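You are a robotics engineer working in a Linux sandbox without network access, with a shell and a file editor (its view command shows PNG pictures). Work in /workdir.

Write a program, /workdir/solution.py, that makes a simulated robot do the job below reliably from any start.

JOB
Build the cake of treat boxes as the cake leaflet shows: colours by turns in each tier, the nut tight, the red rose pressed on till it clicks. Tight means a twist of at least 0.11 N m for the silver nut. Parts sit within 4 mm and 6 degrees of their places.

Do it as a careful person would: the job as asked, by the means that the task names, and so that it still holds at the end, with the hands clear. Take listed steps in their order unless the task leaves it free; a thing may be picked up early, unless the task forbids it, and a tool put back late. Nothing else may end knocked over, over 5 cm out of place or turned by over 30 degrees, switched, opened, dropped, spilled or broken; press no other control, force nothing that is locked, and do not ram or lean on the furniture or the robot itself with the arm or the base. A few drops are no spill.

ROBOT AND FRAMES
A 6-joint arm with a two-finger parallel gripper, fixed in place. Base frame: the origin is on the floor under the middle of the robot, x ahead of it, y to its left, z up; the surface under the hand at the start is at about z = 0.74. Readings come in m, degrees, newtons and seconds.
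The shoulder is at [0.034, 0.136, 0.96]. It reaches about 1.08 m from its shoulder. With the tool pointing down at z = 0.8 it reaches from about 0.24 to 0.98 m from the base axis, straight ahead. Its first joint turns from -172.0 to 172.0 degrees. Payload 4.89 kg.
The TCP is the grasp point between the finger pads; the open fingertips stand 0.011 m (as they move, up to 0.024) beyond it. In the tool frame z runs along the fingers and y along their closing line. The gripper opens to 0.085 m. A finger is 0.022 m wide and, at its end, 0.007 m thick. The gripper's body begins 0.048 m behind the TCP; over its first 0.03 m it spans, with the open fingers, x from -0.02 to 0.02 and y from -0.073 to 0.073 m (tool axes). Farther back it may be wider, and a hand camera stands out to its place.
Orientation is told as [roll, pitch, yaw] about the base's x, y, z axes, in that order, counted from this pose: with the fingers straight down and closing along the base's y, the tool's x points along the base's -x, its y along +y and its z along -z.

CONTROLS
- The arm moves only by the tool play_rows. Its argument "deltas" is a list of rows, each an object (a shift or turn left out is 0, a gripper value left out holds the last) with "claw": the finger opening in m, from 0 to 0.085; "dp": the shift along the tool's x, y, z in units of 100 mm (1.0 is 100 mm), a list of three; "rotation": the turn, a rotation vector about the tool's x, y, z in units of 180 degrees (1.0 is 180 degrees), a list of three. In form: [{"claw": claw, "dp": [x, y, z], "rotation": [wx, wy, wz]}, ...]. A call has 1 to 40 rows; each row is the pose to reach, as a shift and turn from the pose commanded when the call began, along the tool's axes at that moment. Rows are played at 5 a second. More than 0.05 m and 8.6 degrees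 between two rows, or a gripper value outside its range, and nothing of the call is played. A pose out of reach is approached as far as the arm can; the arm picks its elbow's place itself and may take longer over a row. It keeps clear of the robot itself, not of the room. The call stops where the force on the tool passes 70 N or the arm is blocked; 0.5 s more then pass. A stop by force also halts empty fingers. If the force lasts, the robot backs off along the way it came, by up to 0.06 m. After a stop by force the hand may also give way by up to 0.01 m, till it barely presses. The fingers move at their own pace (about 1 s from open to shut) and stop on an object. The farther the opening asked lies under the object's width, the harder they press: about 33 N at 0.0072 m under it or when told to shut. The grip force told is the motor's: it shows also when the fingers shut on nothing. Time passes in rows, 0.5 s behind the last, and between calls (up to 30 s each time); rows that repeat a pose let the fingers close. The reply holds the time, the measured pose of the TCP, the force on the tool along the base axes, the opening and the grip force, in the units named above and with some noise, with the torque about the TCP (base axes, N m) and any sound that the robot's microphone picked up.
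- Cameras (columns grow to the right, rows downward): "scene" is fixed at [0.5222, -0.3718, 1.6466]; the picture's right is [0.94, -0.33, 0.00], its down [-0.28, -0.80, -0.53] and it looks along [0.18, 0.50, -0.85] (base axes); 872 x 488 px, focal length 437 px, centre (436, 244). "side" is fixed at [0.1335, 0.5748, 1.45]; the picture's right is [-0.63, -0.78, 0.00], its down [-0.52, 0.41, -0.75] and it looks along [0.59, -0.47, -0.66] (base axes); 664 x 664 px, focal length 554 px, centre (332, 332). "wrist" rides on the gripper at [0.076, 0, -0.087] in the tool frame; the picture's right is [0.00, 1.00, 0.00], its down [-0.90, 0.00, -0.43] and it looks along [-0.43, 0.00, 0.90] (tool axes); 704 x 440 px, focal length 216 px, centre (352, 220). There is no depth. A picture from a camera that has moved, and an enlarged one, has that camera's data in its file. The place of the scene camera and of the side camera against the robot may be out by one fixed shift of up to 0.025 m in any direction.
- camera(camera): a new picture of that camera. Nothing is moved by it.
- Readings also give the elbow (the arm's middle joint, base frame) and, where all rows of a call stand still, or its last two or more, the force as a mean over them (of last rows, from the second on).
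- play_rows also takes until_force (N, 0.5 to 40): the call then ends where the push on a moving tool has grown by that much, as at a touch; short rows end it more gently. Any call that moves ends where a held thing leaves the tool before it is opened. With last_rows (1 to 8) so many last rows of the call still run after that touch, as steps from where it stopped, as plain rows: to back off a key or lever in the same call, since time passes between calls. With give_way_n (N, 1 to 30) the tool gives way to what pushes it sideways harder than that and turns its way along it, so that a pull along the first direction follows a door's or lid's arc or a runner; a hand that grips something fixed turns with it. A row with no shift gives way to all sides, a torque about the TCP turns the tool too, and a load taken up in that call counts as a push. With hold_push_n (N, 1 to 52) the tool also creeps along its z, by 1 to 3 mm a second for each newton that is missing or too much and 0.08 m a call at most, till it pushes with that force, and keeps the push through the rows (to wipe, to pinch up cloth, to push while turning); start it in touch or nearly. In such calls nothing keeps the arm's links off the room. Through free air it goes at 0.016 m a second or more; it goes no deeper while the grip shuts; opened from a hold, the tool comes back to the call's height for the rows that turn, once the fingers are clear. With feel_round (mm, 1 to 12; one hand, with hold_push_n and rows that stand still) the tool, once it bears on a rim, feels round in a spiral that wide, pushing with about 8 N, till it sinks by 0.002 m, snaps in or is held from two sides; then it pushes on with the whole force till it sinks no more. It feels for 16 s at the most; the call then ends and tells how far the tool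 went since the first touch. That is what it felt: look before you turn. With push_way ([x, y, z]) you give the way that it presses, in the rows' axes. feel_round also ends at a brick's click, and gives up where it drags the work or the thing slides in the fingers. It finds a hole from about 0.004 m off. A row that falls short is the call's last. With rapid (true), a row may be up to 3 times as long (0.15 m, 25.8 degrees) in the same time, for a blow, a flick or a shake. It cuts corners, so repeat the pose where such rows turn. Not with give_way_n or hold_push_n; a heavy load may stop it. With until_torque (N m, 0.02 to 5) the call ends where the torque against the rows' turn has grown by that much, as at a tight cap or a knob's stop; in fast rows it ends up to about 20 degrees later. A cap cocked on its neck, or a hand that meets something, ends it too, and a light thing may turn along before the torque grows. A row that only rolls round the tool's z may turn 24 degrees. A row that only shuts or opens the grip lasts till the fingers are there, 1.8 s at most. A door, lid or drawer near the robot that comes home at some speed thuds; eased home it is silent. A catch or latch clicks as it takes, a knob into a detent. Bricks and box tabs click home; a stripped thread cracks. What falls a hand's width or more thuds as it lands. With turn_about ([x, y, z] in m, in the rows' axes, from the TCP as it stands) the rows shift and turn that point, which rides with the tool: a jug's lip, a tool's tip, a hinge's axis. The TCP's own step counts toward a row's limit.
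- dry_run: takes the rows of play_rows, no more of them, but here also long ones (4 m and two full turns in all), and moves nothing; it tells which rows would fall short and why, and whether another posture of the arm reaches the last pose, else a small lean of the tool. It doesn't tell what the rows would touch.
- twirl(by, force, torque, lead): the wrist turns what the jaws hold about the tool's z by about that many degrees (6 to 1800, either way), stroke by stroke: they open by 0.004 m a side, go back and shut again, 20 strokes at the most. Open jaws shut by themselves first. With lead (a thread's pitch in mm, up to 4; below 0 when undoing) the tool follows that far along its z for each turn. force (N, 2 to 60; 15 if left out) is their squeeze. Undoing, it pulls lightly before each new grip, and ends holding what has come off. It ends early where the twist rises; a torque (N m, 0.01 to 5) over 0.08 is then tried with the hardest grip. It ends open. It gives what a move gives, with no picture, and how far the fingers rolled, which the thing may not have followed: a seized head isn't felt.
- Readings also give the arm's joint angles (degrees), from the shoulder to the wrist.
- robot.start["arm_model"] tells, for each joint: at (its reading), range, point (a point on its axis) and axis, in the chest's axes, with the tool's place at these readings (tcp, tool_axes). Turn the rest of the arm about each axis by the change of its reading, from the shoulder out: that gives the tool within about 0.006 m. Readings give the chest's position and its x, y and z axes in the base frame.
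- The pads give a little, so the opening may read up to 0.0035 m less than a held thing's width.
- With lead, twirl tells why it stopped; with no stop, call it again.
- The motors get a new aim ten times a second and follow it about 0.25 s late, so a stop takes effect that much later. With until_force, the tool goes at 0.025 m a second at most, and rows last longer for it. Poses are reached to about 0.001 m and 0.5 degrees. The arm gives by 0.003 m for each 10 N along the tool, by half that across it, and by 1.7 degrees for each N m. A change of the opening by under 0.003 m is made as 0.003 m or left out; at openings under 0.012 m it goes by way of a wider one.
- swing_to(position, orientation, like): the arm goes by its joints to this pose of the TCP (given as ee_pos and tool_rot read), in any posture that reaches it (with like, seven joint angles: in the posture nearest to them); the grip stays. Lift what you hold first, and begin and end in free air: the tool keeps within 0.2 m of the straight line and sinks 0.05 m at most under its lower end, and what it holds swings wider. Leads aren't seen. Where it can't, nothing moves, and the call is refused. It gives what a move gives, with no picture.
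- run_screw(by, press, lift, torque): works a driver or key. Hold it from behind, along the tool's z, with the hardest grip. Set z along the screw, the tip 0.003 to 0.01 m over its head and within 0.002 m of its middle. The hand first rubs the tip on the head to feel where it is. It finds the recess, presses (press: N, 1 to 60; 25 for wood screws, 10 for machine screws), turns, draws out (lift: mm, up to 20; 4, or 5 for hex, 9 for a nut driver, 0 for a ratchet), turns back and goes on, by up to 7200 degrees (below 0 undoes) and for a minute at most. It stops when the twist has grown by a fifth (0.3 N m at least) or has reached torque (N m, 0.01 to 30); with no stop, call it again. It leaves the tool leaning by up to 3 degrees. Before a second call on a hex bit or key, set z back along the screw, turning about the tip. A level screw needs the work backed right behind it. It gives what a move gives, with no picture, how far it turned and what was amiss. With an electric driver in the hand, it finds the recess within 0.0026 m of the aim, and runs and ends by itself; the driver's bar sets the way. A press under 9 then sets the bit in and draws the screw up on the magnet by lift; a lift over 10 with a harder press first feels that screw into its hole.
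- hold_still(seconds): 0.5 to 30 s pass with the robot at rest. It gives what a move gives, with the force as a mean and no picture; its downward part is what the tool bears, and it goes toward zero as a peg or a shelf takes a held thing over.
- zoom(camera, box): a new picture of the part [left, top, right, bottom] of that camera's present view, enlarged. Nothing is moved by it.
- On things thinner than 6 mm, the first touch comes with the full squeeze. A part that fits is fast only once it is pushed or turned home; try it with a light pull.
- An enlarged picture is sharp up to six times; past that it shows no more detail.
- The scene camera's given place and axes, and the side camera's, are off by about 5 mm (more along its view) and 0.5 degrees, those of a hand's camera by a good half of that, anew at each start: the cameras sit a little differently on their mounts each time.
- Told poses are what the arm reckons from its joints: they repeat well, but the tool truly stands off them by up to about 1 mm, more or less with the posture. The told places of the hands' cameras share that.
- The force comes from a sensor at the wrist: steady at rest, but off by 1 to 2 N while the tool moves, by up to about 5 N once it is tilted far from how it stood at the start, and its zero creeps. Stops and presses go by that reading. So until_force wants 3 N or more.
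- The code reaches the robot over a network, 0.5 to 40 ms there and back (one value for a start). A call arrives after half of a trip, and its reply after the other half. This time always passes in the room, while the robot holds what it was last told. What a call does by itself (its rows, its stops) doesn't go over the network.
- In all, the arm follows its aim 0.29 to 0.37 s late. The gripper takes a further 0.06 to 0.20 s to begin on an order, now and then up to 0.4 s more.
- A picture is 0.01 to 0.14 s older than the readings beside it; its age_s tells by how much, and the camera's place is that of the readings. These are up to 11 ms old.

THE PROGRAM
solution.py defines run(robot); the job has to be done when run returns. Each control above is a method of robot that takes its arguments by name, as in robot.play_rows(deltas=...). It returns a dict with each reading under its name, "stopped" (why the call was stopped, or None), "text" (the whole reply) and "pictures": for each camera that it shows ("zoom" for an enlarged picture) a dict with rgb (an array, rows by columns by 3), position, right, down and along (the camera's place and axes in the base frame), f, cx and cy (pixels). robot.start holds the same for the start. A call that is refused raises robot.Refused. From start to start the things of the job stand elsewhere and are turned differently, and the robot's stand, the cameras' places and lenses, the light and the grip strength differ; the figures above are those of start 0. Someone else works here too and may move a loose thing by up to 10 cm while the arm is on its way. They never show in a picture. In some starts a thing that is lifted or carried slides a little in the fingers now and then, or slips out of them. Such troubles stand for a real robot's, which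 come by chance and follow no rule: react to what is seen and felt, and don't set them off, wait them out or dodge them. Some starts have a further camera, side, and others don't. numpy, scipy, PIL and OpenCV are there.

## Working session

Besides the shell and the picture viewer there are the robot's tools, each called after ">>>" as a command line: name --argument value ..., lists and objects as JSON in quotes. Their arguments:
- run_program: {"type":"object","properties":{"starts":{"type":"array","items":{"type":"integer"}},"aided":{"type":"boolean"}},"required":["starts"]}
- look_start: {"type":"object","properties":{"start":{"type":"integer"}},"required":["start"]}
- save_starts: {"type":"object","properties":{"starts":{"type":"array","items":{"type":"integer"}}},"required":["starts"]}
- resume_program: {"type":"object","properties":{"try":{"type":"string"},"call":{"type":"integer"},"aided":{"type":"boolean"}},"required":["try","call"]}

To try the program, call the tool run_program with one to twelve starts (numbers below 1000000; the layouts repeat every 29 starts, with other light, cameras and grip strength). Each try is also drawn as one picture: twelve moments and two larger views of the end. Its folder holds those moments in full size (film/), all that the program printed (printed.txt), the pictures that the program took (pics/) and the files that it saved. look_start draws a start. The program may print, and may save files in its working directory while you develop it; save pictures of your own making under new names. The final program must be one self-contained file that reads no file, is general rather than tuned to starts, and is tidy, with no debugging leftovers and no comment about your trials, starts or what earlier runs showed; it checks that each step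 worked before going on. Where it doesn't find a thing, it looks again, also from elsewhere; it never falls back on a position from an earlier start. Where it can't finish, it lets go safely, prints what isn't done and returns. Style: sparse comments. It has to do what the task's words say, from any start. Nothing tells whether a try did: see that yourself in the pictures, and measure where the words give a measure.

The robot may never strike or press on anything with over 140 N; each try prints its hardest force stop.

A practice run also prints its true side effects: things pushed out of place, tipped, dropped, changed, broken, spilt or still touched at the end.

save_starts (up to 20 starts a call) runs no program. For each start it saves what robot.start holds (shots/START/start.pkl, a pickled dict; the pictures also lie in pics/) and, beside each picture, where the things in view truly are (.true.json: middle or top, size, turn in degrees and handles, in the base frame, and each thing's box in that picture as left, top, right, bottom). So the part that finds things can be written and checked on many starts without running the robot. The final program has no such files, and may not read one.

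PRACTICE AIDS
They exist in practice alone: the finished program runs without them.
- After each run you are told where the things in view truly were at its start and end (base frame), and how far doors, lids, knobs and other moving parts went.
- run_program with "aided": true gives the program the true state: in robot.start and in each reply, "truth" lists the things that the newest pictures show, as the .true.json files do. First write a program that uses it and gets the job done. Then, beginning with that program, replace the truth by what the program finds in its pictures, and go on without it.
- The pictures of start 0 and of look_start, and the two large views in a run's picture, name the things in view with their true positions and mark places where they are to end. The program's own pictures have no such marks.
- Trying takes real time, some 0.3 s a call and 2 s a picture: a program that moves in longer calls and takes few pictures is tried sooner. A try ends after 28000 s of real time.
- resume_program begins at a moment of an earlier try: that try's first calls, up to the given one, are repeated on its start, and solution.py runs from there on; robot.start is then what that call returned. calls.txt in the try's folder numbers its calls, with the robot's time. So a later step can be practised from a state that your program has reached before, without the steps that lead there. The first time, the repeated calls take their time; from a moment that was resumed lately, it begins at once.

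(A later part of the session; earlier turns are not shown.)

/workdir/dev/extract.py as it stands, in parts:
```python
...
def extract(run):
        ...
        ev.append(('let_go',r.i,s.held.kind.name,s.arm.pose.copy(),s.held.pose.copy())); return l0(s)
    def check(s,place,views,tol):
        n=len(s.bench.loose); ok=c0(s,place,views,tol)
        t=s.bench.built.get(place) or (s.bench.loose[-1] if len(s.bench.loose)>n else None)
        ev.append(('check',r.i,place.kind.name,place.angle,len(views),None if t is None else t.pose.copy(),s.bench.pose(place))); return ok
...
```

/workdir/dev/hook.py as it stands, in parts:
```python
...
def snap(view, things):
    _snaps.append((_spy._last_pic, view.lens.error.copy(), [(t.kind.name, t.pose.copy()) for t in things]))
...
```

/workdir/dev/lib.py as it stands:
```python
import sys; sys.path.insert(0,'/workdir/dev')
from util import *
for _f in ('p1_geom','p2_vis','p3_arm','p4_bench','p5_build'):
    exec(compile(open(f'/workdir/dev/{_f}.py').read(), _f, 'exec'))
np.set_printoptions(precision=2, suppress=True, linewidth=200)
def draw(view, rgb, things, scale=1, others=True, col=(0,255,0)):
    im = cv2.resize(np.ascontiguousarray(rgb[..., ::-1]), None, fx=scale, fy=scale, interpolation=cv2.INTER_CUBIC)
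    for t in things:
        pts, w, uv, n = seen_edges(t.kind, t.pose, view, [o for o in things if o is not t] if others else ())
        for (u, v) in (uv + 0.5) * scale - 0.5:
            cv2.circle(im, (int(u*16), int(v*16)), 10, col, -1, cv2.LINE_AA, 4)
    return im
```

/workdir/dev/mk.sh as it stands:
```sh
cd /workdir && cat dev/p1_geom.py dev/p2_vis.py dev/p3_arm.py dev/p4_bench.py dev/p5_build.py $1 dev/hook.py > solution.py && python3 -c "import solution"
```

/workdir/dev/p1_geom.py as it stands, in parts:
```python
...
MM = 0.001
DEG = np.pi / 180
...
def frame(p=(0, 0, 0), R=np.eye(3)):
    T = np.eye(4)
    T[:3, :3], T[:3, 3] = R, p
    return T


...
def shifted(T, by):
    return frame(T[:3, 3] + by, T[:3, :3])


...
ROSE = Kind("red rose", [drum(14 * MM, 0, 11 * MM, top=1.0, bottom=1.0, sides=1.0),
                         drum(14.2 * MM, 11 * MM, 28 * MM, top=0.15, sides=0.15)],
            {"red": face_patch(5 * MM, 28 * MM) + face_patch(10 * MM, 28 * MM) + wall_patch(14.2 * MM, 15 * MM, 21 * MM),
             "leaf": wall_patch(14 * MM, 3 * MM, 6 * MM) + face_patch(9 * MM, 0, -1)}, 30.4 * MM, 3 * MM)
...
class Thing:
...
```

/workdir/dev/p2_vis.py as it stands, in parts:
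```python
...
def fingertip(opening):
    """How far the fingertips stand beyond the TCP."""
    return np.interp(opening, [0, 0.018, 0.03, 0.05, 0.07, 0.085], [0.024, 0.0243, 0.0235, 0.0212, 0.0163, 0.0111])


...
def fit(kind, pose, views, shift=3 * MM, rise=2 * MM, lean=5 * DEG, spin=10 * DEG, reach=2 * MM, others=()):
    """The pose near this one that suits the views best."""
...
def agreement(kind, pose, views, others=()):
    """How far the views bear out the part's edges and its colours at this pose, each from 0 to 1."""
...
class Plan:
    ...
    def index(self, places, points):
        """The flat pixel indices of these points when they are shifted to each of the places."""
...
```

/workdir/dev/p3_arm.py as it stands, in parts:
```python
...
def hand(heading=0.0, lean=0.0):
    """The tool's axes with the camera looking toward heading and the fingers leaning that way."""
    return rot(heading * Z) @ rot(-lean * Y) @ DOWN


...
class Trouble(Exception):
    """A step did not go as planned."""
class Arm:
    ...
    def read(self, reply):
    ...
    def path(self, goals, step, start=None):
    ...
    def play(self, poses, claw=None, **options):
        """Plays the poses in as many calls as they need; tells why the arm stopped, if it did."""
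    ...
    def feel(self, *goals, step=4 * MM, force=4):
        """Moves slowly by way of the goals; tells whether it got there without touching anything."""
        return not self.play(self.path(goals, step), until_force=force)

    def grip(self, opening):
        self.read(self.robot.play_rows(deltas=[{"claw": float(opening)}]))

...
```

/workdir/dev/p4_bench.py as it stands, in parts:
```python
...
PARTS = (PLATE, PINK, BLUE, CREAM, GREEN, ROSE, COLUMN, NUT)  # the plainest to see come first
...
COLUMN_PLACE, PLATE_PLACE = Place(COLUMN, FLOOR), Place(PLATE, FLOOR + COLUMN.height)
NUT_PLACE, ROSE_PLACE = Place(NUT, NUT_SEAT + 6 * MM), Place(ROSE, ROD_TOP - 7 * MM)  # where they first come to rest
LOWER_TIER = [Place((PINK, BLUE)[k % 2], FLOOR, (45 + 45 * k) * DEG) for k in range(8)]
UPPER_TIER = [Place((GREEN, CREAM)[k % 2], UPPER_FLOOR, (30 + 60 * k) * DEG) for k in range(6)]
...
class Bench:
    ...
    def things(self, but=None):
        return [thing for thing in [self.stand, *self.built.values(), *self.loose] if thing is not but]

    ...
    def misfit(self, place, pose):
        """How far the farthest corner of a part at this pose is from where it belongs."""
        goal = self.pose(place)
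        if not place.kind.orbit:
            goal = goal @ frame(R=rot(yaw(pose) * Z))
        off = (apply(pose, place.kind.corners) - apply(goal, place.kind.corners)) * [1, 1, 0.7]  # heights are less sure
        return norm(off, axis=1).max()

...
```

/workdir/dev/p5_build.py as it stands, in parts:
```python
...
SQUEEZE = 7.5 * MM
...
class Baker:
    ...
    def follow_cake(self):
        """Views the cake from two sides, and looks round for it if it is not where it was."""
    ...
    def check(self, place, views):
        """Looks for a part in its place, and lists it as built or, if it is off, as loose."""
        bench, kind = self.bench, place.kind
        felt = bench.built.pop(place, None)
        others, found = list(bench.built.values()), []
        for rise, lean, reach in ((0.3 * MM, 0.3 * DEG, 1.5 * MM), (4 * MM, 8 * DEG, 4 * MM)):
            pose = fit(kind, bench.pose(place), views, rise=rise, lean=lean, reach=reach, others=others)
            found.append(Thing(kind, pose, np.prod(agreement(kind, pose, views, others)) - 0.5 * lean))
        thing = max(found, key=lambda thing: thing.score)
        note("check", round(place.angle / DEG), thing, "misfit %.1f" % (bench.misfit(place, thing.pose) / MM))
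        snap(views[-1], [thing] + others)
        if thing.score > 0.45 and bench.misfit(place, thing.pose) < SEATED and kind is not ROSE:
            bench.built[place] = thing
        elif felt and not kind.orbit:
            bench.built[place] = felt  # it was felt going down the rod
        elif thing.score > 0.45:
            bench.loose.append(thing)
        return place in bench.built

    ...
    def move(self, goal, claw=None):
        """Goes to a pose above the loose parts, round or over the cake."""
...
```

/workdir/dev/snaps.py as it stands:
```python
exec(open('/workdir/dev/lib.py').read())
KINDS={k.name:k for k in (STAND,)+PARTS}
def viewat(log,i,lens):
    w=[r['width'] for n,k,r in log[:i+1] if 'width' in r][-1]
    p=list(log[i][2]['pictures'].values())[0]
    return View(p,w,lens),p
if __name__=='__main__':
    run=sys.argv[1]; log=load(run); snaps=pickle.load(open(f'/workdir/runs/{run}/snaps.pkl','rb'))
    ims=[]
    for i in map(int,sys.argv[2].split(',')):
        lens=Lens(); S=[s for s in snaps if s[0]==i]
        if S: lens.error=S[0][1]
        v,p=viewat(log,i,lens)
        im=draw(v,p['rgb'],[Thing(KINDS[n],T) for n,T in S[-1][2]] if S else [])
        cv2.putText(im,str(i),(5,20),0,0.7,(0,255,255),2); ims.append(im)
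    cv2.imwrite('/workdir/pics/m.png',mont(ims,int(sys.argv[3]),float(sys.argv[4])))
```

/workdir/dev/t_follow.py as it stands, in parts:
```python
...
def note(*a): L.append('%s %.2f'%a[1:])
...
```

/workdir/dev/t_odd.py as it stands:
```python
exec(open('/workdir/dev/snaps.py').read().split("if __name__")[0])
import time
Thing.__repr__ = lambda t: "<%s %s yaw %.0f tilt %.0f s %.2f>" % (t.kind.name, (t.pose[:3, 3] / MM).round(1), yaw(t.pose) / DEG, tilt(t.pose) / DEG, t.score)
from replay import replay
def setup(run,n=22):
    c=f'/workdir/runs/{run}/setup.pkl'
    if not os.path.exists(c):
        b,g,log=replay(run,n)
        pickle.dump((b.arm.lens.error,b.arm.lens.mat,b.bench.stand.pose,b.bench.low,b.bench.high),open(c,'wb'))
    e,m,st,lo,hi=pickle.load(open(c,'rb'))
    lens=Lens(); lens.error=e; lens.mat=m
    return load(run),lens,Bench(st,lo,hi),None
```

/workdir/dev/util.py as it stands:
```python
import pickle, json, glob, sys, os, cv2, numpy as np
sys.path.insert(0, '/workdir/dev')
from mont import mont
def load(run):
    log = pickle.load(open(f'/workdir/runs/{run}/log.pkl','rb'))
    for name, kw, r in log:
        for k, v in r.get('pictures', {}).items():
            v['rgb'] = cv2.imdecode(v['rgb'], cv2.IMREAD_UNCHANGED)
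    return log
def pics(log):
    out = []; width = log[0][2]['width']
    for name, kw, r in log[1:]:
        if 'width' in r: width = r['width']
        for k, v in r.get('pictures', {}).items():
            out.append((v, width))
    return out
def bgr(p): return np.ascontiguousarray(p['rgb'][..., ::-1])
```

>>> run_program --starts '[8,9,10,12,16,17,18,19]'

```text
start 8: the program ran to its end; ended at 879 s after 393 calls; force stops 0; side effects: none; picture: runs/015_start8/film.png
truly, at the start (base frame, m): cake column middle [0.64, 0.266, 0.771], turned -38.0 degrees; small cake plate middle [0.848, -0.22, 0.775], turned 0.0 degrees; large blue wedge box middle [0.859, 0.193, 0.777], turned 177.0 degrees; large pink wedge box middle [0.724, 0.191, 0.777], turned 171.0 degrees; large blue wedge box middle [0.62, 0.193, 0.777], turned -177.0 degrees; large pink wedge box middle [0.828, 0.284, 0.777], turned 176.0 degrees; large blue wedge box middle [0.724, 0.286, 0.777], turned -170.0 degrees; large pink wedge box middle [0.566, 0.343, 0.777], turned 167.0 degrees; large blue wedge box middle [0.851, 0.361, 0.777], turned 0.0 degrees; large pink wedge box middle [0.724, 0.377, 0.777], turned -177.0 degrees; small green wedge box middle [0.677, -0.117, 0.772], turned -89.0 degrees; small cream wedge box middle [0.739, -0.249, 0.772], turned -99.0 degrees; small green wedge box middle [0.76, -0.333, 0.772], turned -62.0 degrees; small cream wedge box middle [0.544, -0.126, 0.772], turned 167.0 degrees; small green wedge box middle [0.545, -0.236, 0.772], turned 19.0 degrees; small cream wedge box middle [0.583, -0.33, 0.772], turned 100.0 degrees
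truly, at the end (base frame, m): cake column middle [0.747, 0.03, 0.797], turned -61.0 degrees; small cake plate middle [0.747, 0.03, 0.844], turned 20.0 degrees; large blue wedge box middle [0.748, 0.076, 0.803], turned 89.0 degrees; large pink wedge box middle [0.78, 0.062, 0.803], turned 45.0 degrees; large blue wedge box middle [0.701, 0.031, 0.803], turned 180.0 degrees; large pink wedge box middle [0.714, 0.063, 0.803], turned 135.0 degrees; large blue wedge box middle [0.746, -0.016, 0.803], turned -91.0 degrees; large pink wedge box middle [0.779, -0.003, 0.803], turned -46.0 degrees; large blue wedge box middle [0.792, 0.03, 0.803], turned 0.0 degrees; large pink wedge box middle [0.714, -0.002, 0.803], turned -135.0 degrees; small green wedge box middle [0.774, 0.045, 0.844], turned 29.0 degrees; small cream wedge box middle [0.721, 0.014, 0.844], turned -150.0 degrees; small green wedge box middle [0.747, -0.002, 0.844], turned -90.0 degrees; small cream wedge box middle [0.747, 0.06, 0.844], turned 90.0 degrees; small green wedge box middle [0.721, 0.045, 0.844], turned 150.0 degrees; small cream wedge box middle [0.773, 0.014, 0.844], turned -31.0 degrees

start 9: the program ran to its end; ended at 955 s after 420 calls; force stops 0; side effects: none; picture: runs/015_start9/film.png
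truly, at the start (base frame, m): cake column middle [0.694, 0.042, 0.771], turned -90.0 degrees; small cake plate middle [0.894, -0.271, 0.775], turned 86.0 degrees; large blue wedge box middle [0.928, 0.143, 0.777], turned -173.0 degrees; large pink wedge box middle [0.824, 0.141, 0.777], turned 171.0 degrees; large blue wedge box middle [0.677, 0.123, 0.777], turned -102.0 degrees; large pink wedge box middle [0.928, 0.234, 0.777], turned 176.0 degrees; large blue wedge box middle [0.824, 0.236, 0.777], turned -170.0 degrees; large pink wedge box middle [0.72, 0.235, 0.777], turned -173.0 degrees; large blue wedge box middle [0.946, 0.34, 0.777], turned -98.0 degrees; large pink wedge box middle [0.756, 0.344, 0.777], turned -150.0 degrees; small green wedge box middle [0.79, -0.184, 0.772], turned -173.0 degrees; small cream wedge box middle [0.79, -0.273, 0.772], turned 171.0 degrees; small green wedge box middle [0.813, -0.369, 0.772], turned -86.0 degrees; small cream wedge box middle [0.674, -0.189, 0.772], turned 120.0 degrees; small green wedge box middle [0.691, -0.304, 0.772], turned 21.0 degrees; small cream wedge box middle [0.665, -0.391, 0.772], turned 136.0 degrees
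truly, at the end (base frame, m): cake column middle [0.847, -0.019, 0.797], turned -122.0 degrees; small cake plate middle [0.847, -0.02, 0.844], turned 103.0 degrees; large blue wedge box middle [0.847, 0.026, 0.803], turned 89.0 degrees; large pink wedge box middle [0.88, 0.013, 0.803], turned 45.0 degrees; large blue wedge box middle [0.801, -0.02, 0.803], turned 180.0 degrees; large pink wedge box middle [0.815, -0.052, 0.803], turned -135.0 degrees; large blue wedge box middle [0.847, -0.065, 0.803], turned -90.0 degrees; large pink wedge box middle [0.814, 0.013, 0.803], turned 135.0 degrees; large blue wedge box middle [0.893, -0.019, 0.803], turned 0.0 degrees; large pink wedge box middle [0.88, -0.052, 0.803], turned -45.0 degrees; small green wedge box middle [0.873, -0.004, 0.844], turned 30.0 degrees; small cream wedge box middle [0.82, -0.037, 0.844], turned -150.0 degrees; small green wedge box middle [0.847, -0.051, 0.844], turned -90.0 degrees; small cream wedge box middle [0.847, 0.011, 0.844], turned 90.0 degrees; small green wedge box middle [0.82, -0.005, 0.844], turned 150.0 degrees; small cream wedge box middle [0.874, -0.036, 0.844], turned -31.0 degrees

start 10: the program ran to its end; ended at 836 s after 382 calls; force stops 0; side effects: none; picture: runs/015_start10/film.png
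truly, at the start (base frame, m): cake column middle [0.649, 0.113, 0.771], turned 15.0 degrees; small cake plate middle [0.874, -0.257, 0.775], turned 53.0 degrees; large blue wedge box middle [0.878, 0.193, 0.777], turned -173.0 degrees; large pink wedge box middle [0.778, 0.188, 0.777], turned 59.0 degrees; large blue wedge box middle [0.674, 0.247, 0.777], turned 180.0 degrees; large pink wedge box middle [0.878, 0.283, 0.777], turned 176.0 degrees; large blue wedge box middle [0.774, 0.285, 0.777], turned -170.0 degrees; large pink wedge box middle [0.657, 0.339, 0.777], turned -82.0 degrees; large blue wedge box middle [0.878, 0.375, 0.777], turned 171.0 degrees; large pink wedge box middle [0.774, 0.376, 0.777], turned -177.0 degrees; small green wedge box middle [0.74, -0.135, 0.772], turned -173.0 degrees; small cream wedge box middle [0.75, -0.23, 0.772], turned -80.0 degrees; small green wedge box middle [0.726, -0.305, 0.772], turned -110.0 degrees; small cream wedge box middle [0.648, -0.077, 0.772], turned -24.0 degrees; small green wedge box middle [0.585, -0.182, 0.772], turned -7.0 degrees; small cream wedge box middle [0.589, -0.292, 0.772], turned -79.0 degrees
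truly, at the end (base frame, m): cake column middle [0.797, 0.03, 0.797], turned 13.0 degrees; small cake plate middle [0.797, 0.029, 0.844], turned 67.0 degrees; large blue wedge box middle [0.797, 0.076, 0.803], turned 90.0 degrees; large pink wedge box middle [0.83, 0.063, 0.803], turned 45.0 degrees; large blue wedge box middle [0.75, 0.031, 0.803], turned 180.0 degrees; large pink wedge box middle [0.765, 0.063, 0.803], turned 135.0 degrees; large blue wedge box middle [0.797, -0.016, 0.803], turned -91.0 degrees; large pink wedge box middle [0.765, -0.003, 0.803], turned -135.0 degrees; large blue wedge box middle [0.843, 0.031, 0.803], turned 0.0 degrees; large pink wedge box middle [0.829, -0.002, 0.803], turned -45.0 degrees; small green wedge box middle [0.823, 0.045, 0.844], turned 29.0 degrees; small cream wedge box middle [0.77, 0.013, 0.844], turned -151.0 degrees; small green wedge box middle [0.797, -0.001, 0.844], turned -91.0 degrees; small cream wedge box middle [0.797, 0.061, 0.844], turned 89.0 degrees; small green wedge box middle [0.77, 0.045, 0.844], turned 150.0 degrees; small cream wedge box middle [0.823, 0.014, 0.844], turned -30.0 degrees

start 12: the program ran to its end; ended at 835 s after 372 calls; force stops 0; side effects: none; picture: runs/015_start12/film.png
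truly, at the start (base frame, m): cake column middle [0.446, 0.307, 0.771], turned -4.0 degrees; small cake plate middle [0.704, -0.102, 0.775], turned -90.0 degrees; large blue wedge box middle [0.728, 0.243, 0.777], turned -173.0 degrees; large pink wedge box middle [0.624, 0.241, 0.777], turned 171.0 degrees; large blue wedge box middle [0.52, 0.242, 0.777], turned -177.0 degrees; large pink wedge box middle [0.728, 0.333, 0.777], turned 176.0 degrees; large blue wedge box middle [0.624, 0.335, 0.777], turned -170.0 degrees; large pink wedge box middle [0.461, 0.397, 0.777], turned -75.0 degrees; large blue wedge box middle [0.763, 0.435, 0.777], turned 64.0 degrees; large pink wedge box middle [0.624, 0.426, 0.777], turned -177.0 degrees; small green wedge box middle [0.59, -0.085, 0.772], turned -173.0 degrees; small cream wedge box middle [0.634, -0.215, 0.772], turned -71.0 degrees; small green wedge box middle [0.681, -0.282, 0.772], turned -90.0 degrees; small cream wedge box middle [0.505, -0.085, 0.772], turned 176.0 degrees; small green wedge box middle [0.519, -0.156, 0.772], turned -85.0 degrees; small cream wedge box middle [0.522, -0.248, 0.772], turned 9.0 degrees
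truly, at the end (base frame, m): cake column middle [0.647, 0.081, 0.797], turned -34.0 degrees; small cake plate middle [0.646, 0.08, 0.844], turned -80.0 degrees; large blue wedge box middle [0.647, 0.127, 0.803], turned 89.0 degrees; large pink wedge box middle [0.679, 0.113, 0.803], turned 44.0 degrees; large blue wedge box middle [0.6, 0.081, 0.803], turned 179.0 degrees; large pink wedge box middle [0.614, 0.114, 0.803], turned 134.0 degrees; large blue wedge box middle [0.645, 0.035, 0.803], turned -91.0 degrees; large pink wedge box middle [0.614, 0.049, 0.803], turned -136.0 degrees; large blue wedge box middle [0.692, 0.08, 0.803], turned -1.0 degrees; large pink wedge box middle [0.678, 0.048, 0.803], turned -47.0 degrees; small green wedge box middle [0.673, 0.096, 0.844], turned 29.0 degrees; small cream wedge box middle [0.619, 0.064, 0.844], turned -151.0 degrees; small green wedge box middle [0.645, 0.049, 0.844], turned -91.0 degrees; small cream wedge box middle [0.646, 0.112, 0.844], turned 89.0 degrees; small green wedge box middle [0.619, 0.096, 0.844], turned 149.0 degrees; small cream wedge box middle [0.673, 0.065, 0.844], turned -31.0 degrees

start 16: the program ran to its end; ended at 855 s after 380 calls; force stops 0; side effects: none; picture: runs/015_start16/film.png
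truly, at the start (base frame, m): cake column middle [0.544, 0.142, 0.771], turned -90.0 degrees; small cake plate middle [0.784, -0.146, 0.775], turned 7.0 degrees; large blue wedge box middle [0.824, 0.25, 0.777], turned 168.0 degrees; large pink wedge box middle [0.674, 0.241, 0.777], turned 171.0 degrees; large blue wedge box middle [0.527, 0.218, 0.777], turned -30.0 degrees; large pink wedge box middle [0.778, 0.334, 0.777], turned 176.0 degrees; large blue wedge box middle [0.674, 0.336, 0.777], turned -170.0 degrees; large pink wedge box middle [0.57, 0.335, 0.777], turned -173.0 degrees; large blue wedge box middle [0.789, 0.435, 0.777], turned -11.0 degrees; large pink wedge box middle [0.59, 0.42, 0.777], turned 5.0 degrees; small green wedge box middle [0.581, -0.075, 0.772], turned -27.0 degrees; small cream wedge box middle [0.608, -0.172, 0.772], turned 160.0 degrees; small green wedge box middle [0.666, -0.268, 0.772], turned -168.0 degrees; small cream wedge box middle [0.487, -0.019, 0.772], turned 51.0 degrees; small green wedge box middle [0.508, -0.119, 0.772], turned 77.0 degrees; small cream wedge box middle [0.555, -0.26, 0.772], turned -173.0 degrees
truly, at the end (base frame, m): cake column middle [0.697, 0.08, 0.797], turned -25.0 degrees; small cake plate middle [0.697, 0.08, 0.844], turned 22.0 degrees; large blue wedge box middle [0.697, 0.126, 0.803], turned 90.0 degrees; large pink wedge box middle [0.73, 0.113, 0.803], turned 45.0 degrees; large blue wedge box middle [0.651, 0.081, 0.803], turned 180.0 degrees; large pink wedge box middle [0.664, 0.047, 0.803], turned -135.0 degrees; large blue wedge box middle [0.696, 0.034, 0.803], turned -90.0 degrees; large pink wedge box middle [0.664, 0.113, 0.803], turned 135.0 degrees; large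 blue wedge box middle [0.743, 0.08, 0.803], turned 0.0 degrees; large pink wedge box middle [0.73, 0.048, 0.803], turned -45.0 degrees; small green wedge box middle [0.723, 0.095, 0.844], turned 30.0 degrees; small cream wedge box middle [0.67, 0.064, 0.844], turned -150.0 degrees; small green wedge box middle [0.697, 0.049, 0.844], turned -90.0 degrees; small cream wedge box middle [0.697, 0.112, 0.844], turned 90.0 degrees; small green wedge box middle [0.671, 0.096, 0.844], turned 150.0 degrees; small cream wedge box middle [0.723, 0.064, 0.844], turned -30.0 degrees

start 17: the program ran to its end; ended at 850 s after 380 calls; force stops 0; side effects: none; picture: runs/015_start17/film.png
truly, at the start (base frame, m): cake column middle [0.494, 0.403, 0.771], turned 153.0 degrees; small cake plate middle [0.785, -0.082, 0.775], turned -176.0 degrees; large blue wedge box middle [0.798, 0.278, 0.777], turned 32.0 degrees; large pink wedge box middle [0.674, 0.291, 0.777], turned 171.0 degrees; large blue wedge box middle [0.541, 0.281, 0.777], turned 153.0 degrees; large pink wedge box middle [0.778, 0.383, 0.777], turned 176.0 degrees; large blue wedge box middle [0.674, 0.385, 0.777], turned -170.0 degrees; large pink wedge box middle [0.57, 0.385, 0.777], turned -173.0 degrees; large blue wedge box middle [0.783, 0.49, 0.777], turned -31.0 degrees; large pink wedge box middle [0.674, 0.476, 0.777], turned -177.0 degrees; small green wedge box middle [0.646, -0.03, 0.772], turned 120.0 degrees; small cream wedge box middle [0.677, -0.109, 0.772], turned 21.0 degrees; small green wedge box middle [0.675, -0.224, 0.772], turned -49.0 degrees; small cream wedge box middle [0.555, -0.035, 0.772], turned 176.0 degrees; small green wedge box middle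 [0.475, -0.084, 0.769], turned -112.0 degrees; small cream wedge box middle [0.517, -0.195, 0.772], turned -56.0 degrees
truly, at the end (base frame, m): cake column middle [0.697, 0.13, 0.797], turned 118.0 degrees; small cake plate middle [0.697, 0.129, 0.844], turned -164.0 degrees; large blue wedge box middle [0.698, 0.176, 0.803], turned 89.0 degrees; large pink wedge box middle [0.73, 0.163, 0.803], turned 45.0 degrees; large blue wedge box middle [0.651, 0.13, 0.803], turned 180.0 degrees; large pink wedge box middle [0.665, 0.098, 0.803], turned -136.0 degrees; large blue wedge box middle [0.697, 0.084, 0.803], turned -91.0 degrees; large pink wedge box middle [0.665, 0.162, 0.803], turned 135.0 degrees; large blue wedge box middle [0.743, 0.131, 0.803], turned 0.0 degrees; large pink wedge box middle [0.729, 0.099, 0.803], turned -45.0 degrees; small green wedge box middle [0.724, 0.146, 0.844], turned 30.0 degrees; small cream wedge box middle [0.671, 0.113, 0.844], turned -150.0 degrees; small green wedge box middle [0.671, 0.144, 0.844], turned 150.0 degrees; small cream wedge box middle [0.697, 0.16, 0.844], turned 90.0 degrees; small green wedge box middle [0.698, 0.098, 0.844], turned -90.0 degrees; small cream wedge box middle [0.724, 0.115, 0.844], turned -32.0 degrees

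start 18: the program ran to its end; ended at 863 s after 374 calls; force stops 0; side effects: none; picture: runs/015_start18/film.png
truly, at the start (base frame, m): cake column middle [0.495, 0.151, 0.771], turned 74.0 degrees; small cake plate middle [0.79, -0.201, 0.775], turned 71.0 degrees; large blue wedge box middle [0.778, 0.243, 0.777], turned -173.0 degrees; large pink wedge box middle [0.674, 0.241, 0.777], turned 171.0 degrees; large blue wedge box middle [0.546, 0.253, 0.777], turned -23.0 degrees; large pink wedge box middle [0.778, 0.333, 0.777], turned 176.0 degrees; large blue wedge box middle [0.674, 0.335, 0.777], turned -170.0 degrees; large pink wedge box middle [0.555, 0.377, 0.777], turned -128.0 degrees; large blue wedge box middle [0.778, 0.425, 0.777], turned 171.0 degrees; large pink wedge box middle [0.681, 0.424, 0.777], turned -95.0 degrees; small green wedge box middle [0.64, -0.085, 0.772], turned -173.0 degrees; small cream wedge box middle [0.64, -0.174, 0.772], turned 171.0 degrees; small green wedge box middle [0.64, -0.261, 0.772], turned -177.0 degrees; small cream wedge box middle [0.518, -0.07, 0.772], turned -4.0 degrees; small green wedge box middle [0.513, -0.174, 0.772], turned -58.0 degrees; small cream wedge box middle [0.497, -0.258, 0.772], turned -126.0 degrees
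truly, at the end (base frame, m): cake column middle [0.697, 0.079, 0.797], turned 69.0 degrees; small cake plate middle [0.697, 0.08, 0.844], turned 85.0 degrees; large blue wedge box middle [0.697, 0.125, 0.803], turned 90.0 degrees; large pink wedge box middle [0.73, 0.113, 0.803], turned 45.0 degrees; large blue wedge box middle [0.651, 0.08, 0.803], turned 180.0 degrees; large pink wedge box middle [0.664, 0.112, 0.803], turned 135.0 degrees; large blue wedge box middle [0.697, 0.034, 0.803], turned -91.0 degrees; large pink wedge box middle [0.665, 0.046, 0.803], turned -135.0 degrees; large blue wedge box middle [0.743, 0.079, 0.803], turned 1.0 degrees; large pink wedge box middle [0.73, 0.047, 0.803], turned -45.0 degrees; small green wedge box middle [0.723, 0.095, 0.844], turned 30.0 degrees; small cream wedge box middle [0.67, 0.064, 0.844], turned -150.0 degrees; small green wedge box middle [0.696, 0.048, 0.844], turned -90.0 degrees; small cream wedge box middle [0.697, 0.11, 0.844], turned 89.0 degrees; small green wedge box middle [0.67, 0.095, 0.844], turned 150.0 degrees; small cream wedge box middle [0.723, 0.064, 0.844], turned -30.0 degrees

start 19: the program ran to its end; ended at 841 s after 369 calls; force stops 0; side effects: none; picture: runs/015_start19/film.png
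truly, at the start (base frame, m): cake column middle [0.49, 0.231, 0.771], turned 172.0 degrees; small cake plate middle [0.722, -0.137, 0.775], turned 101.0 degrees; large blue wedge box middle [0.728, 0.293, 0.777], turned -173.0 degrees; large pink wedge box middle [0.624, 0.291, 0.777], turned 171.0 degrees; large blue wedge box middle [0.458, 0.332, 0.777], turned -34.0 degrees; large pink wedge box middle [0.728, 0.384, 0.777], turned 176.0 degrees; large blue wedge box middle [0.624, 0.386, 0.777], turned -170.0 degrees; large pink wedge box middle [0.471, 0.447, 0.777], turned -145.0 degrees; large blue wedge box middle [0.775, 0.479, 0.777], turned -133.0 degrees; large pink wedge box middle [0.624, 0.477, 0.777], turned -177.0 degrees; small green wedge box middle [0.639, -0.007, 0.772], turned 157.0 degrees; small cream wedge box middle [0.59, -0.123, 0.772], turned 171.0 degrees; small green wedge box middle [0.613, -0.215, 0.772], turned -168.0 degrees; small cream wedge box middle [0.541, -0.035, 0.772], turned 51.0 degrees; small green wedge box middle [0.448, -0.104, 0.772], turned 113.0 degrees; small cream wedge box middle [0.466, -0.191, 0.772], turned -133.0 degrees
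truly, at the end (base frame, m): cake column middle [0.647, 0.13, 0.797], turned 162.0 degrees; small cake plate middle [0.647, 0.13, 0.844], turned 123.0 degrees; large blue wedge box middle [0.647, 0.176, 0.803], turned 90.0 degrees; large pink wedge box middle [0.681, 0.162, 0.803], turned 45.0 degrees; large blue wedge box middle [0.6, 0.13, 0.803], turned 179.0 degrees; large pink wedge box middle [0.615, 0.162, 0.803], turned 134.0 degrees; large blue wedge box middle [0.646, 0.084, 0.803], turned -91.0 degrees; large pink wedge box middle [0.615, 0.097, 0.803], turned -136.0 degrees; large blue wedge box middle [0.693, 0.13, 0.803], turned 0.0 degrees; large pink wedge box middle [0.679, 0.097, 0.803], turned -45.0 degrees; small green wedge box middle [0.674, 0.145, 0.844], turned 30.0 degrees; small cream wedge box middle [0.62, 0.114, 0.844], turned -149.0 degrees; small green wedge box middle [0.647, 0.099, 0.844], turned -90.0 degrees; small cream wedge box middle [0.647, 0.161, 0.844], turned 90.0 degrees; small green wedge box middle [0.621, 0.145, 0.844], turned 150.0 degrees; small cream wedge box middle [0.675, 0.114, 0.844], turned -30.0 degrees
```

```bash
cd /workdir; python3 dev/sum.py 015 170; cat runs/015_start8/printed.txt
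```

```text
== 015_start8
[22 36s] survey [746.54  30.54 750.32] [ 0.54 -0.37] [0.89 0.43] [0.88 1.02] missing [] odd [<large pink box [547.  347.8 750.6] yaw 166 tilt 4 s 0.82>] 
[313 563s] check 330 <small cream box [782.   10.3 827.3] yaw -32 tilt 11 s 0.76> misfit 10.7
Trying again: the small cream box does not sit in its place.
[333 600s] stock missing [] odd [] 
[374 845s] nut <silver nut [747.   30.5 868.1] yaw -0 tilt 0 s 0.77> [0.85 1.02]
[390 873s] pressed 20 snap [-0.4  0.  -1.6] [-2.9 -1.3  2.2]
The cake is built.
[393 879s] end, cpu 52
rests [24.8, 67.5, 124.6, 136.8]
== 015_start9
[22 35s] survey [846.8  -20.27 749.68] [ 0.64 -0.42] [0.98 0.37] [0.84 1.02] missing [] odd [<silver nut [634.1  28.9 745.6] yaw -96 tilt 50 s 0.83>] 
[164 307s] check 315 <large pink box [891.4 -70.4 779.1] yaw -44 tilt 15 s 0.78> misfit 11.1
Trying again: the large pink box does not sit in its place.
[183 341s] stock missing [] odd [<silver nut [633.9  29.3 745.7] yaw -82 tilt 48 s 0.82>] 
[189 383s] gripped False 0.0168 [ 1.4  0.8 -0.3] lean 15
[191 385s] set aside <large blue box [887.8 252.7 749.7] yaw -90 tilt 0 s 1.00>
[250 502s] inspect [ 0.04 -0.06  0.21] [ -0.15  -0.73 -11.18] 0.92
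[274 537s] check 90 <small cream box [846.8  20.2 821.6] yaw 89 tilt 0 s 0.83> misfit 2.4
[352 670s] spot True 0.92 [<silver nut [633.9  29.2 745.8] yaw 180 tilt 48 s 0.92>
[356 679s] gripped False 0.0236 [ 2.1  0.6 -0.9] lean 25
[358 681s] set aside <silver nut [667.8  32.7 749.7] yaw 180 tilt 0 s 1.00>
[401 920s] nut <silver nut [846.8 -20.1 868.1] yaw -1 tilt 0 s 0.86> [0.87 1.02]
[417 949s] pressed 20 snap [-0.6 -0.3 -1.3] [-0.2  0.6  1.4]
The cake is built.
[420 955s] end, cpu 116
rests [25.2, 67.8, 124.7, 136.5]
== 015_start10
[22 34s] survey [797.23  30.12 749.68] [ 0.59 -0.37] [0.94 0.43] [0.86 1.02] missing [] odd [<red rose [ 660.4 -256.2  749. ] yaw 1 tilt 5 s 0.81>] 
[83 168s] spot False 0.00 [<large pink box [856.6 284.8 749.6] yaw 176 tilt 0 s 0.32>
[85 170s] spot False 0.00 [<large pink box [857.4 284.9 749.7] yaw 176 tilt 0 s 0.00>
[363 801s] nut <silver nut [797.5  30.2 868.1] yaw 0 tilt 0 s 0.84> [0.87 1.02]
[379 830s] pressed 20 snap [ 0.1  0.2 -1.6] [0.6 0.8 1.3]
The cake is built.
[382 836s] end, cpu 46
rests [25.6, 67.8, 124.7, 136.9]
== 015_start12
[22 34s] survey [646.68  80.68 749.8 ] [ 0.44 -0.32] [0.79 0.48] [0.88 1.02] missing [] odd [] 
[353 802s] nut <silver nut [645.9  81.4 868.2] yaw 0 tilt 0 s 0.89> [0.88 1.02]
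[369 829s] pressed 20 snap [-0.3  0.3 -1.4] [-0.1 -0.5  0.4]
The cake is built.
[372 835s] end, cpu 46
rests [25.5, 67.9, 124.4, 136.7]
== 015_start16
[22 34s] survey [697.13  79.61 750.13] [ 0.49 -0.32] [0.84 0.48] [0.83 1.02] missing [] odd [<red rose [ 493.6 -212.3  751.6] yaw -2 tilt 4 s 0.93>, <silver nut [558.9  1
[47 118s] spot False 0.00 [<large pink box [652.5 243.9 750.1] yaw 171 tilt 0 s 0.30>
[49 120s] spot False 0.01 [<large pink box [653.4 243.5 750.1] yaw 172 tilt 0 s 0.01>
[361 819s] nut <silver nut [697.1  79.5 869. ] yaw 0 tilt 0 s 0.86> [0.87 1.02]
[377 849s] pressed 20 snap [ 0.   0.2 -1.6] [-1.1 -0.4  0.5]
The cake is built.
[380 855s] end, cpu 46
rests [26.0, 68.3, 124.7, 136.5]
== 015_start17
[22 35s] survey [696.39 130.87 748.95] [ 0.49 -0.27] [0.84 0.53] [0.88 1.02] missing [] odd [<small green box [477.4 -90.6 745.1] yaw -113 tilt 17 s 0.82>] 
[184 334s] check 360 <large blue box [764.1 132.  774.2] yaw -0 tilt 1 s 0.82> misfit 2.0
[209 387s] spot False 0.03 [<small green box [641.  -21.4 748.9] yaw 120 tilt 0 s 0.36>
[211 389s] spot False 0.05 [<small green box [641.4 -21.7 748.9] yaw 120 tilt 0 s 0.05>
[287 512s] spot True 0.71 [<small green box [476.7 -91.8 744.9] yaw -113 tilt 16 s 0.71>
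[324 580s] check 330 <small cream box [731.1 111.7 819.6] yaw -32 tilt 1 s 0.77> misfit 2.2
[361 815s] nut <silver nut [696.4 130.8 867. ] yaw -1 tilt 0 s 0.81> [0.86 1.02]
[377 843s] pressed 20 snap [ 0.2  0.1 -7.1] [ 0.3  1.1 15.9]
The cake is built.
[380 850s] end, cpu 90
rests [25.1, 67.8, 124.4, 135.6]
== 015_start18
[22 36s] survey [696.35  79.99 749.49] [ 0.49 -0.32] [0.84 0.47] [0.87 1.02] missing [] odd [<red rose [559.7 131.7 749.2] yaw 5 tilt 3 s 0.75>] 
[115 226s] spot False 0.65 [<large pink box [540.8 360.  749.4] yaw -128 tilt 0 s 0.65>
[117 230s] spot True 0.82 [<large pink box [540.8 360.2 749.2] yaw -128 tilt 0 s 0.82>
[355 828s] nut <silver nut [696.4  80.  867.6] yaw 0 tilt 0 s 0.88> [0.86 1.02]
[371 857s] pressed 20 snap [ 0.1  0.1 -1. ] [0.6 0.4 0.5]
The cake is built.
[374 863s] end, cpu 53
rests [25.4, 67.6, 124.4, 136.2]
== 015_start19
[22 36s] survey [647.1  130.83 748.8 ] [ 0.44 -0.27] [0.79 0.53] [0.91 1.02] missing [] odd [] 
[350 806s] nut <silver nut [647.3 130.9 867.3] yaw -2 tilt 0 s 0.87> [0.86 1.02]
[366 834s] pressed 20 snap [ 0.5 -0.3 -1.3] [ 0.4 -0.3  0. ]
The cake is built.
[369 841s] end, cpu 49
rests [25.7, 67.8, 124.1, 136.0]
```

```bash
cd /workdir && grep -B9 -A3 "misfit 10.7" runs/015_start8/out.txt | cut -c1-150; grep -B9 -A3 "misfit 11.1" runs/015_start9/out.txt | cut -c1-150; python3 dev/snaps.py 015_start8 306,310,313 3 0.65; cp pics/m.png pics/a.png; python3 dev/snaps.py 015_start9 157,161,164 3 0.65;  python3 -c "
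import cv2,numpy as np
cv2.imwrite('pics/m.png',np.vstack([cv2.imread('pics/a.png'),cv2.imread('pics/m.png')]))"; grep -h "pressed" runs/014*/out.txt runs/013*/out.txt
```

```text
[291 527s] down 0.6 [ 0.3 -0.8  0.5]
[294 529s] check 270 <small green box [746.8 -10.3 822.3] yaw -91 tilt 0 s 0.96> misfit 1.5
[297 537s] spot False 1.01 [<small cream box [ 581.5 -320.9  750.4] yaw 100 tilt 0 s 1.01>]
[299 539s] spot False 0.87 [<small cream box [ 581.4 -320.9  749.1] yaw 100 tilt 0 s 0.87>]
[301 543s] gripped True 0.0145 [-0.5 -0.1  0.6] lean 0
[303 546s] inspect [ 0.28 -0.38 -0.06] [-0.21  0.17 -0.59] 0.93
[306 554s] inspect [ 0.02 -0.01  0.03] [-0.14  0.01  0.06] 0.95
[310 560s] inspect [ 0.3  -0.08  0.23] [ 0.53 -0.33 -0.8 ] 0.99
[310 560s] down 0.6 [-0.2 -0.1  0.4]
[313 563s] check 330 <small cream box [782.   10.3 827.3] yaw -32 tilt 11 s 0.76> misfit 10.7
Trying again: the small cream box does not sit in its place.
[321 582s] stand [0.28 0.1 ] 0.7
[333 600s] check 30 <small green box [780.6  49.3 821. ] yaw 30 tilt 0 s 0.71> misfit 1.1
[143 271s] down 1.0 [ 0.4  0.7 -1. ]
[146 274s] check 270 <large blue box [846.7 -88.4 775.6] yaw -90 tilt 0 s 0.94> misfit 0.5
[148 280s] spot False 1.01 [<large pink box [736.7 332.8 749.6] yaw -150 tilt 0 s 1.01>]
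[150 282s] spot False 0.83 [<large pink box [736.7 332.7 749.4] yaw -150 tilt 0 s 0.91>]
[152 287s] gripped True 0.0172 [ 0.5  1.2 -0.5] lean 0
[154 289s] inspect [-0.2   0.12 -0.42] [0.12 0.33 0.03] 1.01
[157 299s] inspect [ 0.02 -0.08 -0.1 ] [-0.01  0.02  0.02] 0.89
[161 305s] inspect [ 0.14 -0.01  0.05] [-0.09 -0.18  0.  ] 1.0
[161 305s] down 0.5 [ 0.7  0.1 -1. ]
[164 307s] check 315 <large pink box [891.4 -70.4 779.1] yaw -44 tilt 15 s 0.78> misfit 11.1
Trying again: the large pink box does not sit in its place.
[171 323s] stand [-0.08 -0.15] 0.67
[183 341s] check 45 <large pink box [895.2  27.8 775.3] yaw 45 tilt 0 s 0.84> misfit 0.5
[406 886s] pressed 20 snap [ 0.1  0.2 -1.6] [ 1.4 -1.   2.3]
[494 1095s] pressed 20 snap [-0.4  0.1 -1.6] [-3.2 -0.6  2.4]
[431 953s] pressed 20 snap [-0.1  0.5 -1.2] [-0.7  0.7  0.1]
[375 833s] pressed 20 snap [ 0.   0.5 -1. ] [0.9 0.1 0.2]
[405 891s] pressed 20 snap [-0.7  0.1 -1.3] [1.4 1.1 0.7]
[406 872s] pressed 20 snap [-0.7 -0.1 -1.5] [ 0.  -0.5  1.2]
[448 971s] pressed 20  [-0.2  0.2 -4.2] [ 2.6  1.  11.6]
[449 975s] pressed 28 snap [ 0.8  0.1 -6.5] [-1.4  1.6 29.4]
[372 815s] pressed 20 snap [-0.1  0.4 -1.4] [ 0.9 -0.1  1.1]
[392 880s] pressed 20 snap [ 0.3 -0.1 -1.4] [-1.   1.3  0. ]
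[392 890s] pressed 20 snap [-0.7  0.  -1.5] [-1.7  0.9  0.5]
```

View /workdir/pics/m.png

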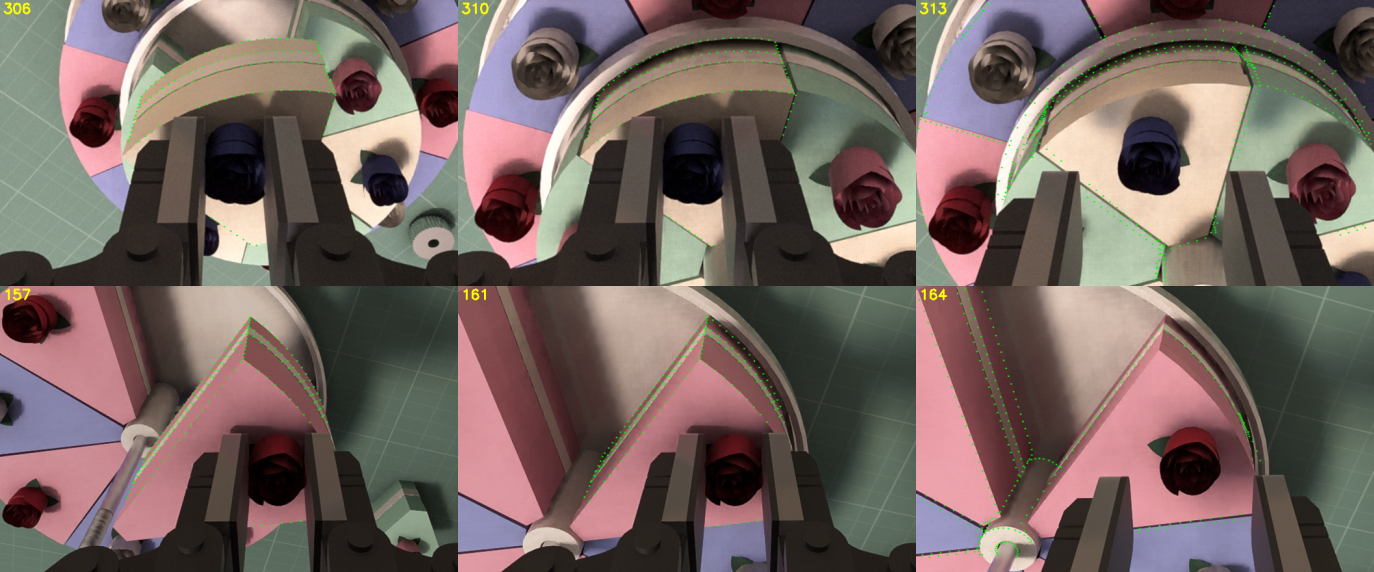

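```bash
cd /workdir && sed -i 's/def check(s,place,views,tol):/def check(s,place,views,*tol):/; s/c0(s,place,views,tol)/c0(s,place,views,*tol)/' dev/extract.py && (timeout 570 python3 dev/extract.py 015_start8 015_start10 015_start12 015_start16 & timeout 570 python3 dev/extract.py 015_start9 015_start17 015_start18 015_start19; wait)
cat > dev/t_check.py <<'E'
exec(open('/workdir/dev/t_hand.py').read().split("if __name__")[0])
PL={(p.kind.name,round(p.angle,3)):p for p in [COLUMN_PLACE,PLATE_PLACE,NUT_PLACE]+LOWER_TIER+UPPER_TIER}
R=[]
for run in ['015_start%d'%s for s in (8,9,10,12,16,17,18,19)]:
    log,lens,bench,_=setup(run); ev=pickle.load(open(f'/workdir/runs/{run}/events.pkl','rb'))
    for e in ev:
        if e[0]!='check': continue
        place=PL[e[2],round(e[3],3)]; kind=place.kind
        if e[4]==1:
            views=[viewat(log,e[1],lens)[0]]; bench.built.pop(place,None); others=list(bench.built.values()); row=[]
            for rise, lean, reach in ((0.3 * MM, 0.3 * DEG, 1.5 * MM),(1 * MM, 0.3 * DEG, 1.5 * MM), (4 * MM, 8 * DEG, 4 * MM)):
                pose = fit(kind, e[6], views, rise=rise, lean=lean, reach=reach, others=others)
                row+=[np.prod(agreement(kind, pose, views, others)), bench.misfit(place,pose)/MM]
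            R.append(row)
            if row[0]<0.8 or row[4]>row[0]+0.05: print(run,e[1],e[2],np.array(row))
        if e[5] is not None: bench.built[place]=Thing(kind,e[5] if e[4]==2 else e[6])
print(np.percentile(R,[0,5,50,95,100],axis=0))
E
python3 dev/t_check.py
```

```text
Trying again: the small cream box does not sit in its place.
The cake is built.
015_start8 ok
The cake is built.
015_start10 ok
The cake is built.
015_start12 ok
The cake is built.
015_start16 ok
Trying again: the large pink box does not sit in its place.
The cake is built.
015_start9 ok
The cake is built.
015_start17 ok
The cake is built.
015_start18 ok
The cake is built.
015_start19 ok
015_start8 146 large blue box [0.88 1.46 0.92 1.21 0.93 1.15]
015_start8 243 small cream box [0.78 1.85 0.81 1.49 0.7  6.59]
015_start8 277 small cream box [0.71 1.62 0.72 1.43 0.7  1.44]
015_start8 313 small cream box [ 0.68  0.98  0.69  0.68  0.83 10.66]
015_start9 95 large pink box [0.74 1.1  0.74 0.95 0.73 5.6 ]
015_start9 164 large pink box [ 0.78  0.54  0.8   0.52  0.85 11.08]
015_start10 155 large blue box [0.9  1.24 0.93 1.09 0.95 1.13]
015_start16 172 large pink box [ 0.8   1.23  0.8   1.19  0.83 11.21]
015_start18 167 large pink box [ 0.76  1.19  0.81  1.15  0.72 10.42]
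[[ 0.68  0.16  0.69  0.28  0.63  0.7 ]
 [ 0.79  0.35  0.81  0.46  0.69  0.82]
 [ 0.93  0.96  0.93  0.9   0.86  5.08]
 [ 0.98  1.83  0.98  1.61  0.98 11.11]
 [ 0.99  2.45  0.98  2.31  0.98 11.65]]
```

```bash
cd /workdir && python3 - <<'E'
s=open('dev/p5_build.py').read()
for a,b in [('''        for rise, lean, reach in ((0.3 * MM, 0.3 * DEG, 1.5 * MM), (4 * MM, 8 * DEG, 4 * MM)):
            pose = fit(kind, bench.pose(place), views, rise=rise, lean=lean, reach=reach, others=others)
            found.append(Thing(kind, pose, np.prod(agreement(kind, pose, views, others)) - 0.5 * lean))
''','''        for rise, lean, reach, doubt in ((0.6 * MM, 0.3 * DEG, 1.5 * MM, 0), (4 * MM, 8 * DEG, 4 * MM, 0.2 / len(views))):
            pose = fit(kind, bench.pose(place), views, rise=rise, lean=lean, reach=reach, others=others)
            found.append(Thing(kind, pose, np.prod(agreement(kind, pose, views, others)) - doubt))
''')]:
    assert a in s; s=s.replace(a,b)
open('dev/p5_build.py','w').write(s)
E
cat > dev/stress.py <<'E'


# ---- development only: lets parts fall on purpose, and measures the rose after the click
_move, _fetch, _press, _init = Baker.move, Baker.fetch, Baker.press_rose, Baker.__init__
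def _i(s, robot):
    _init(s, robot)
    s.rng = np.random.default_rng(int(robot.start["pictures"]["wrist"]["rgb"].sum()) % 100000)
    s.plan = {k: 1 for k in s.rng.choice(len(PARTS), 4, replace=False)}
    s.skip = {k: int(s.rng.integers(PARTS[k].count)) for k in s.plan}
    s.armed = False
def _f(s, kind, goal):
    _fetch(s, kind, goal)
    k = PARTS.index(kind)
    if s.plan.get(k):
        s.skip[k] -= 1
        if s.skip[k] < 0:
            s.plan[k], s.armed = 0, True
def _m(s, goal, claw=None):
    if not s.armed:
        return _move(s, goal, claw)
    s.armed, arm = False, s.arm
    def go(*goals, claw=None):
        poses = arm.path(goals, 0.04)
        arm.play(poses[:max(1, int(len(poses) * s.rng.uniform(0.05, 1.0) + 0.5))])
        note("DROP", Thing(s.held.kind, arm.pose @ s.held.pose), "stand", s.bench.stand.pose[:3, 3] / MM)
        arm.grip(s.held.kind.width + 0.004)
        arm.grip(s.held.kind.width - SQUEEZE)
        raise Trouble("dropped on purpose")
    arm.go = go
    try:
        _move(s, goal, claw)
    finally:
        del arm.go
def _p(s):
    _press(s)
    arm, bench = s.arm, s.bench
    def measure():
        views = s.follow_cake(); rose = bench.built[ROSE_PLACE]; others = bench.things(rose)
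        rose.pose = fit(ROSE, bench.pose(ROSE_PLACE, -3 * MM), views, shift=1 * MM, rise=4 * MM, lean=1 * DEG, reach=3 * MM, others=others)
        note("ROSE", rose, "height %.1f" % ((rose.pose[2, 3] - bench.level) / MM), np.array(agreement(ROSE, rose.pose, views, others)))
        snap(views[-1], [rose] + others)
        return rose
    rose = measure()
    top = frame(rose.pose[:3, 3] + (ROSE.height + fingertip(0.012)) * Z, hand())
    s.move(shifted(top, 0.02 * Z), claw=0.013)
    for force in (4, 20):
        arm.feel(shifted(top, -0.015 * Z), step=0.8 * MM, force=force)
        note("ROSE top", force, (arm.pose[2, 3] - fingertip(arm.opening) - bench.level) / MM, arm.force)
    arm.go(shifted(top, 0.004 * Z))
    arm.feel(shifted(top, -0.015 * Z), step=0.8 * MM, force=4)
    note("ROSE top", 4, (arm.pose[2, 3] - fingertip(arm.opening) - bench.level) / MM, arm.force)
    arm.go(shifted(top, 0.02 * Z))
    measure()
Baker.__init__, Baker.fetch, Baker.move, Baker.press_rose = _i, _f, _m, _p
E
sh dev/mk.sh dev/stress.py
```

```text
(no output)
```

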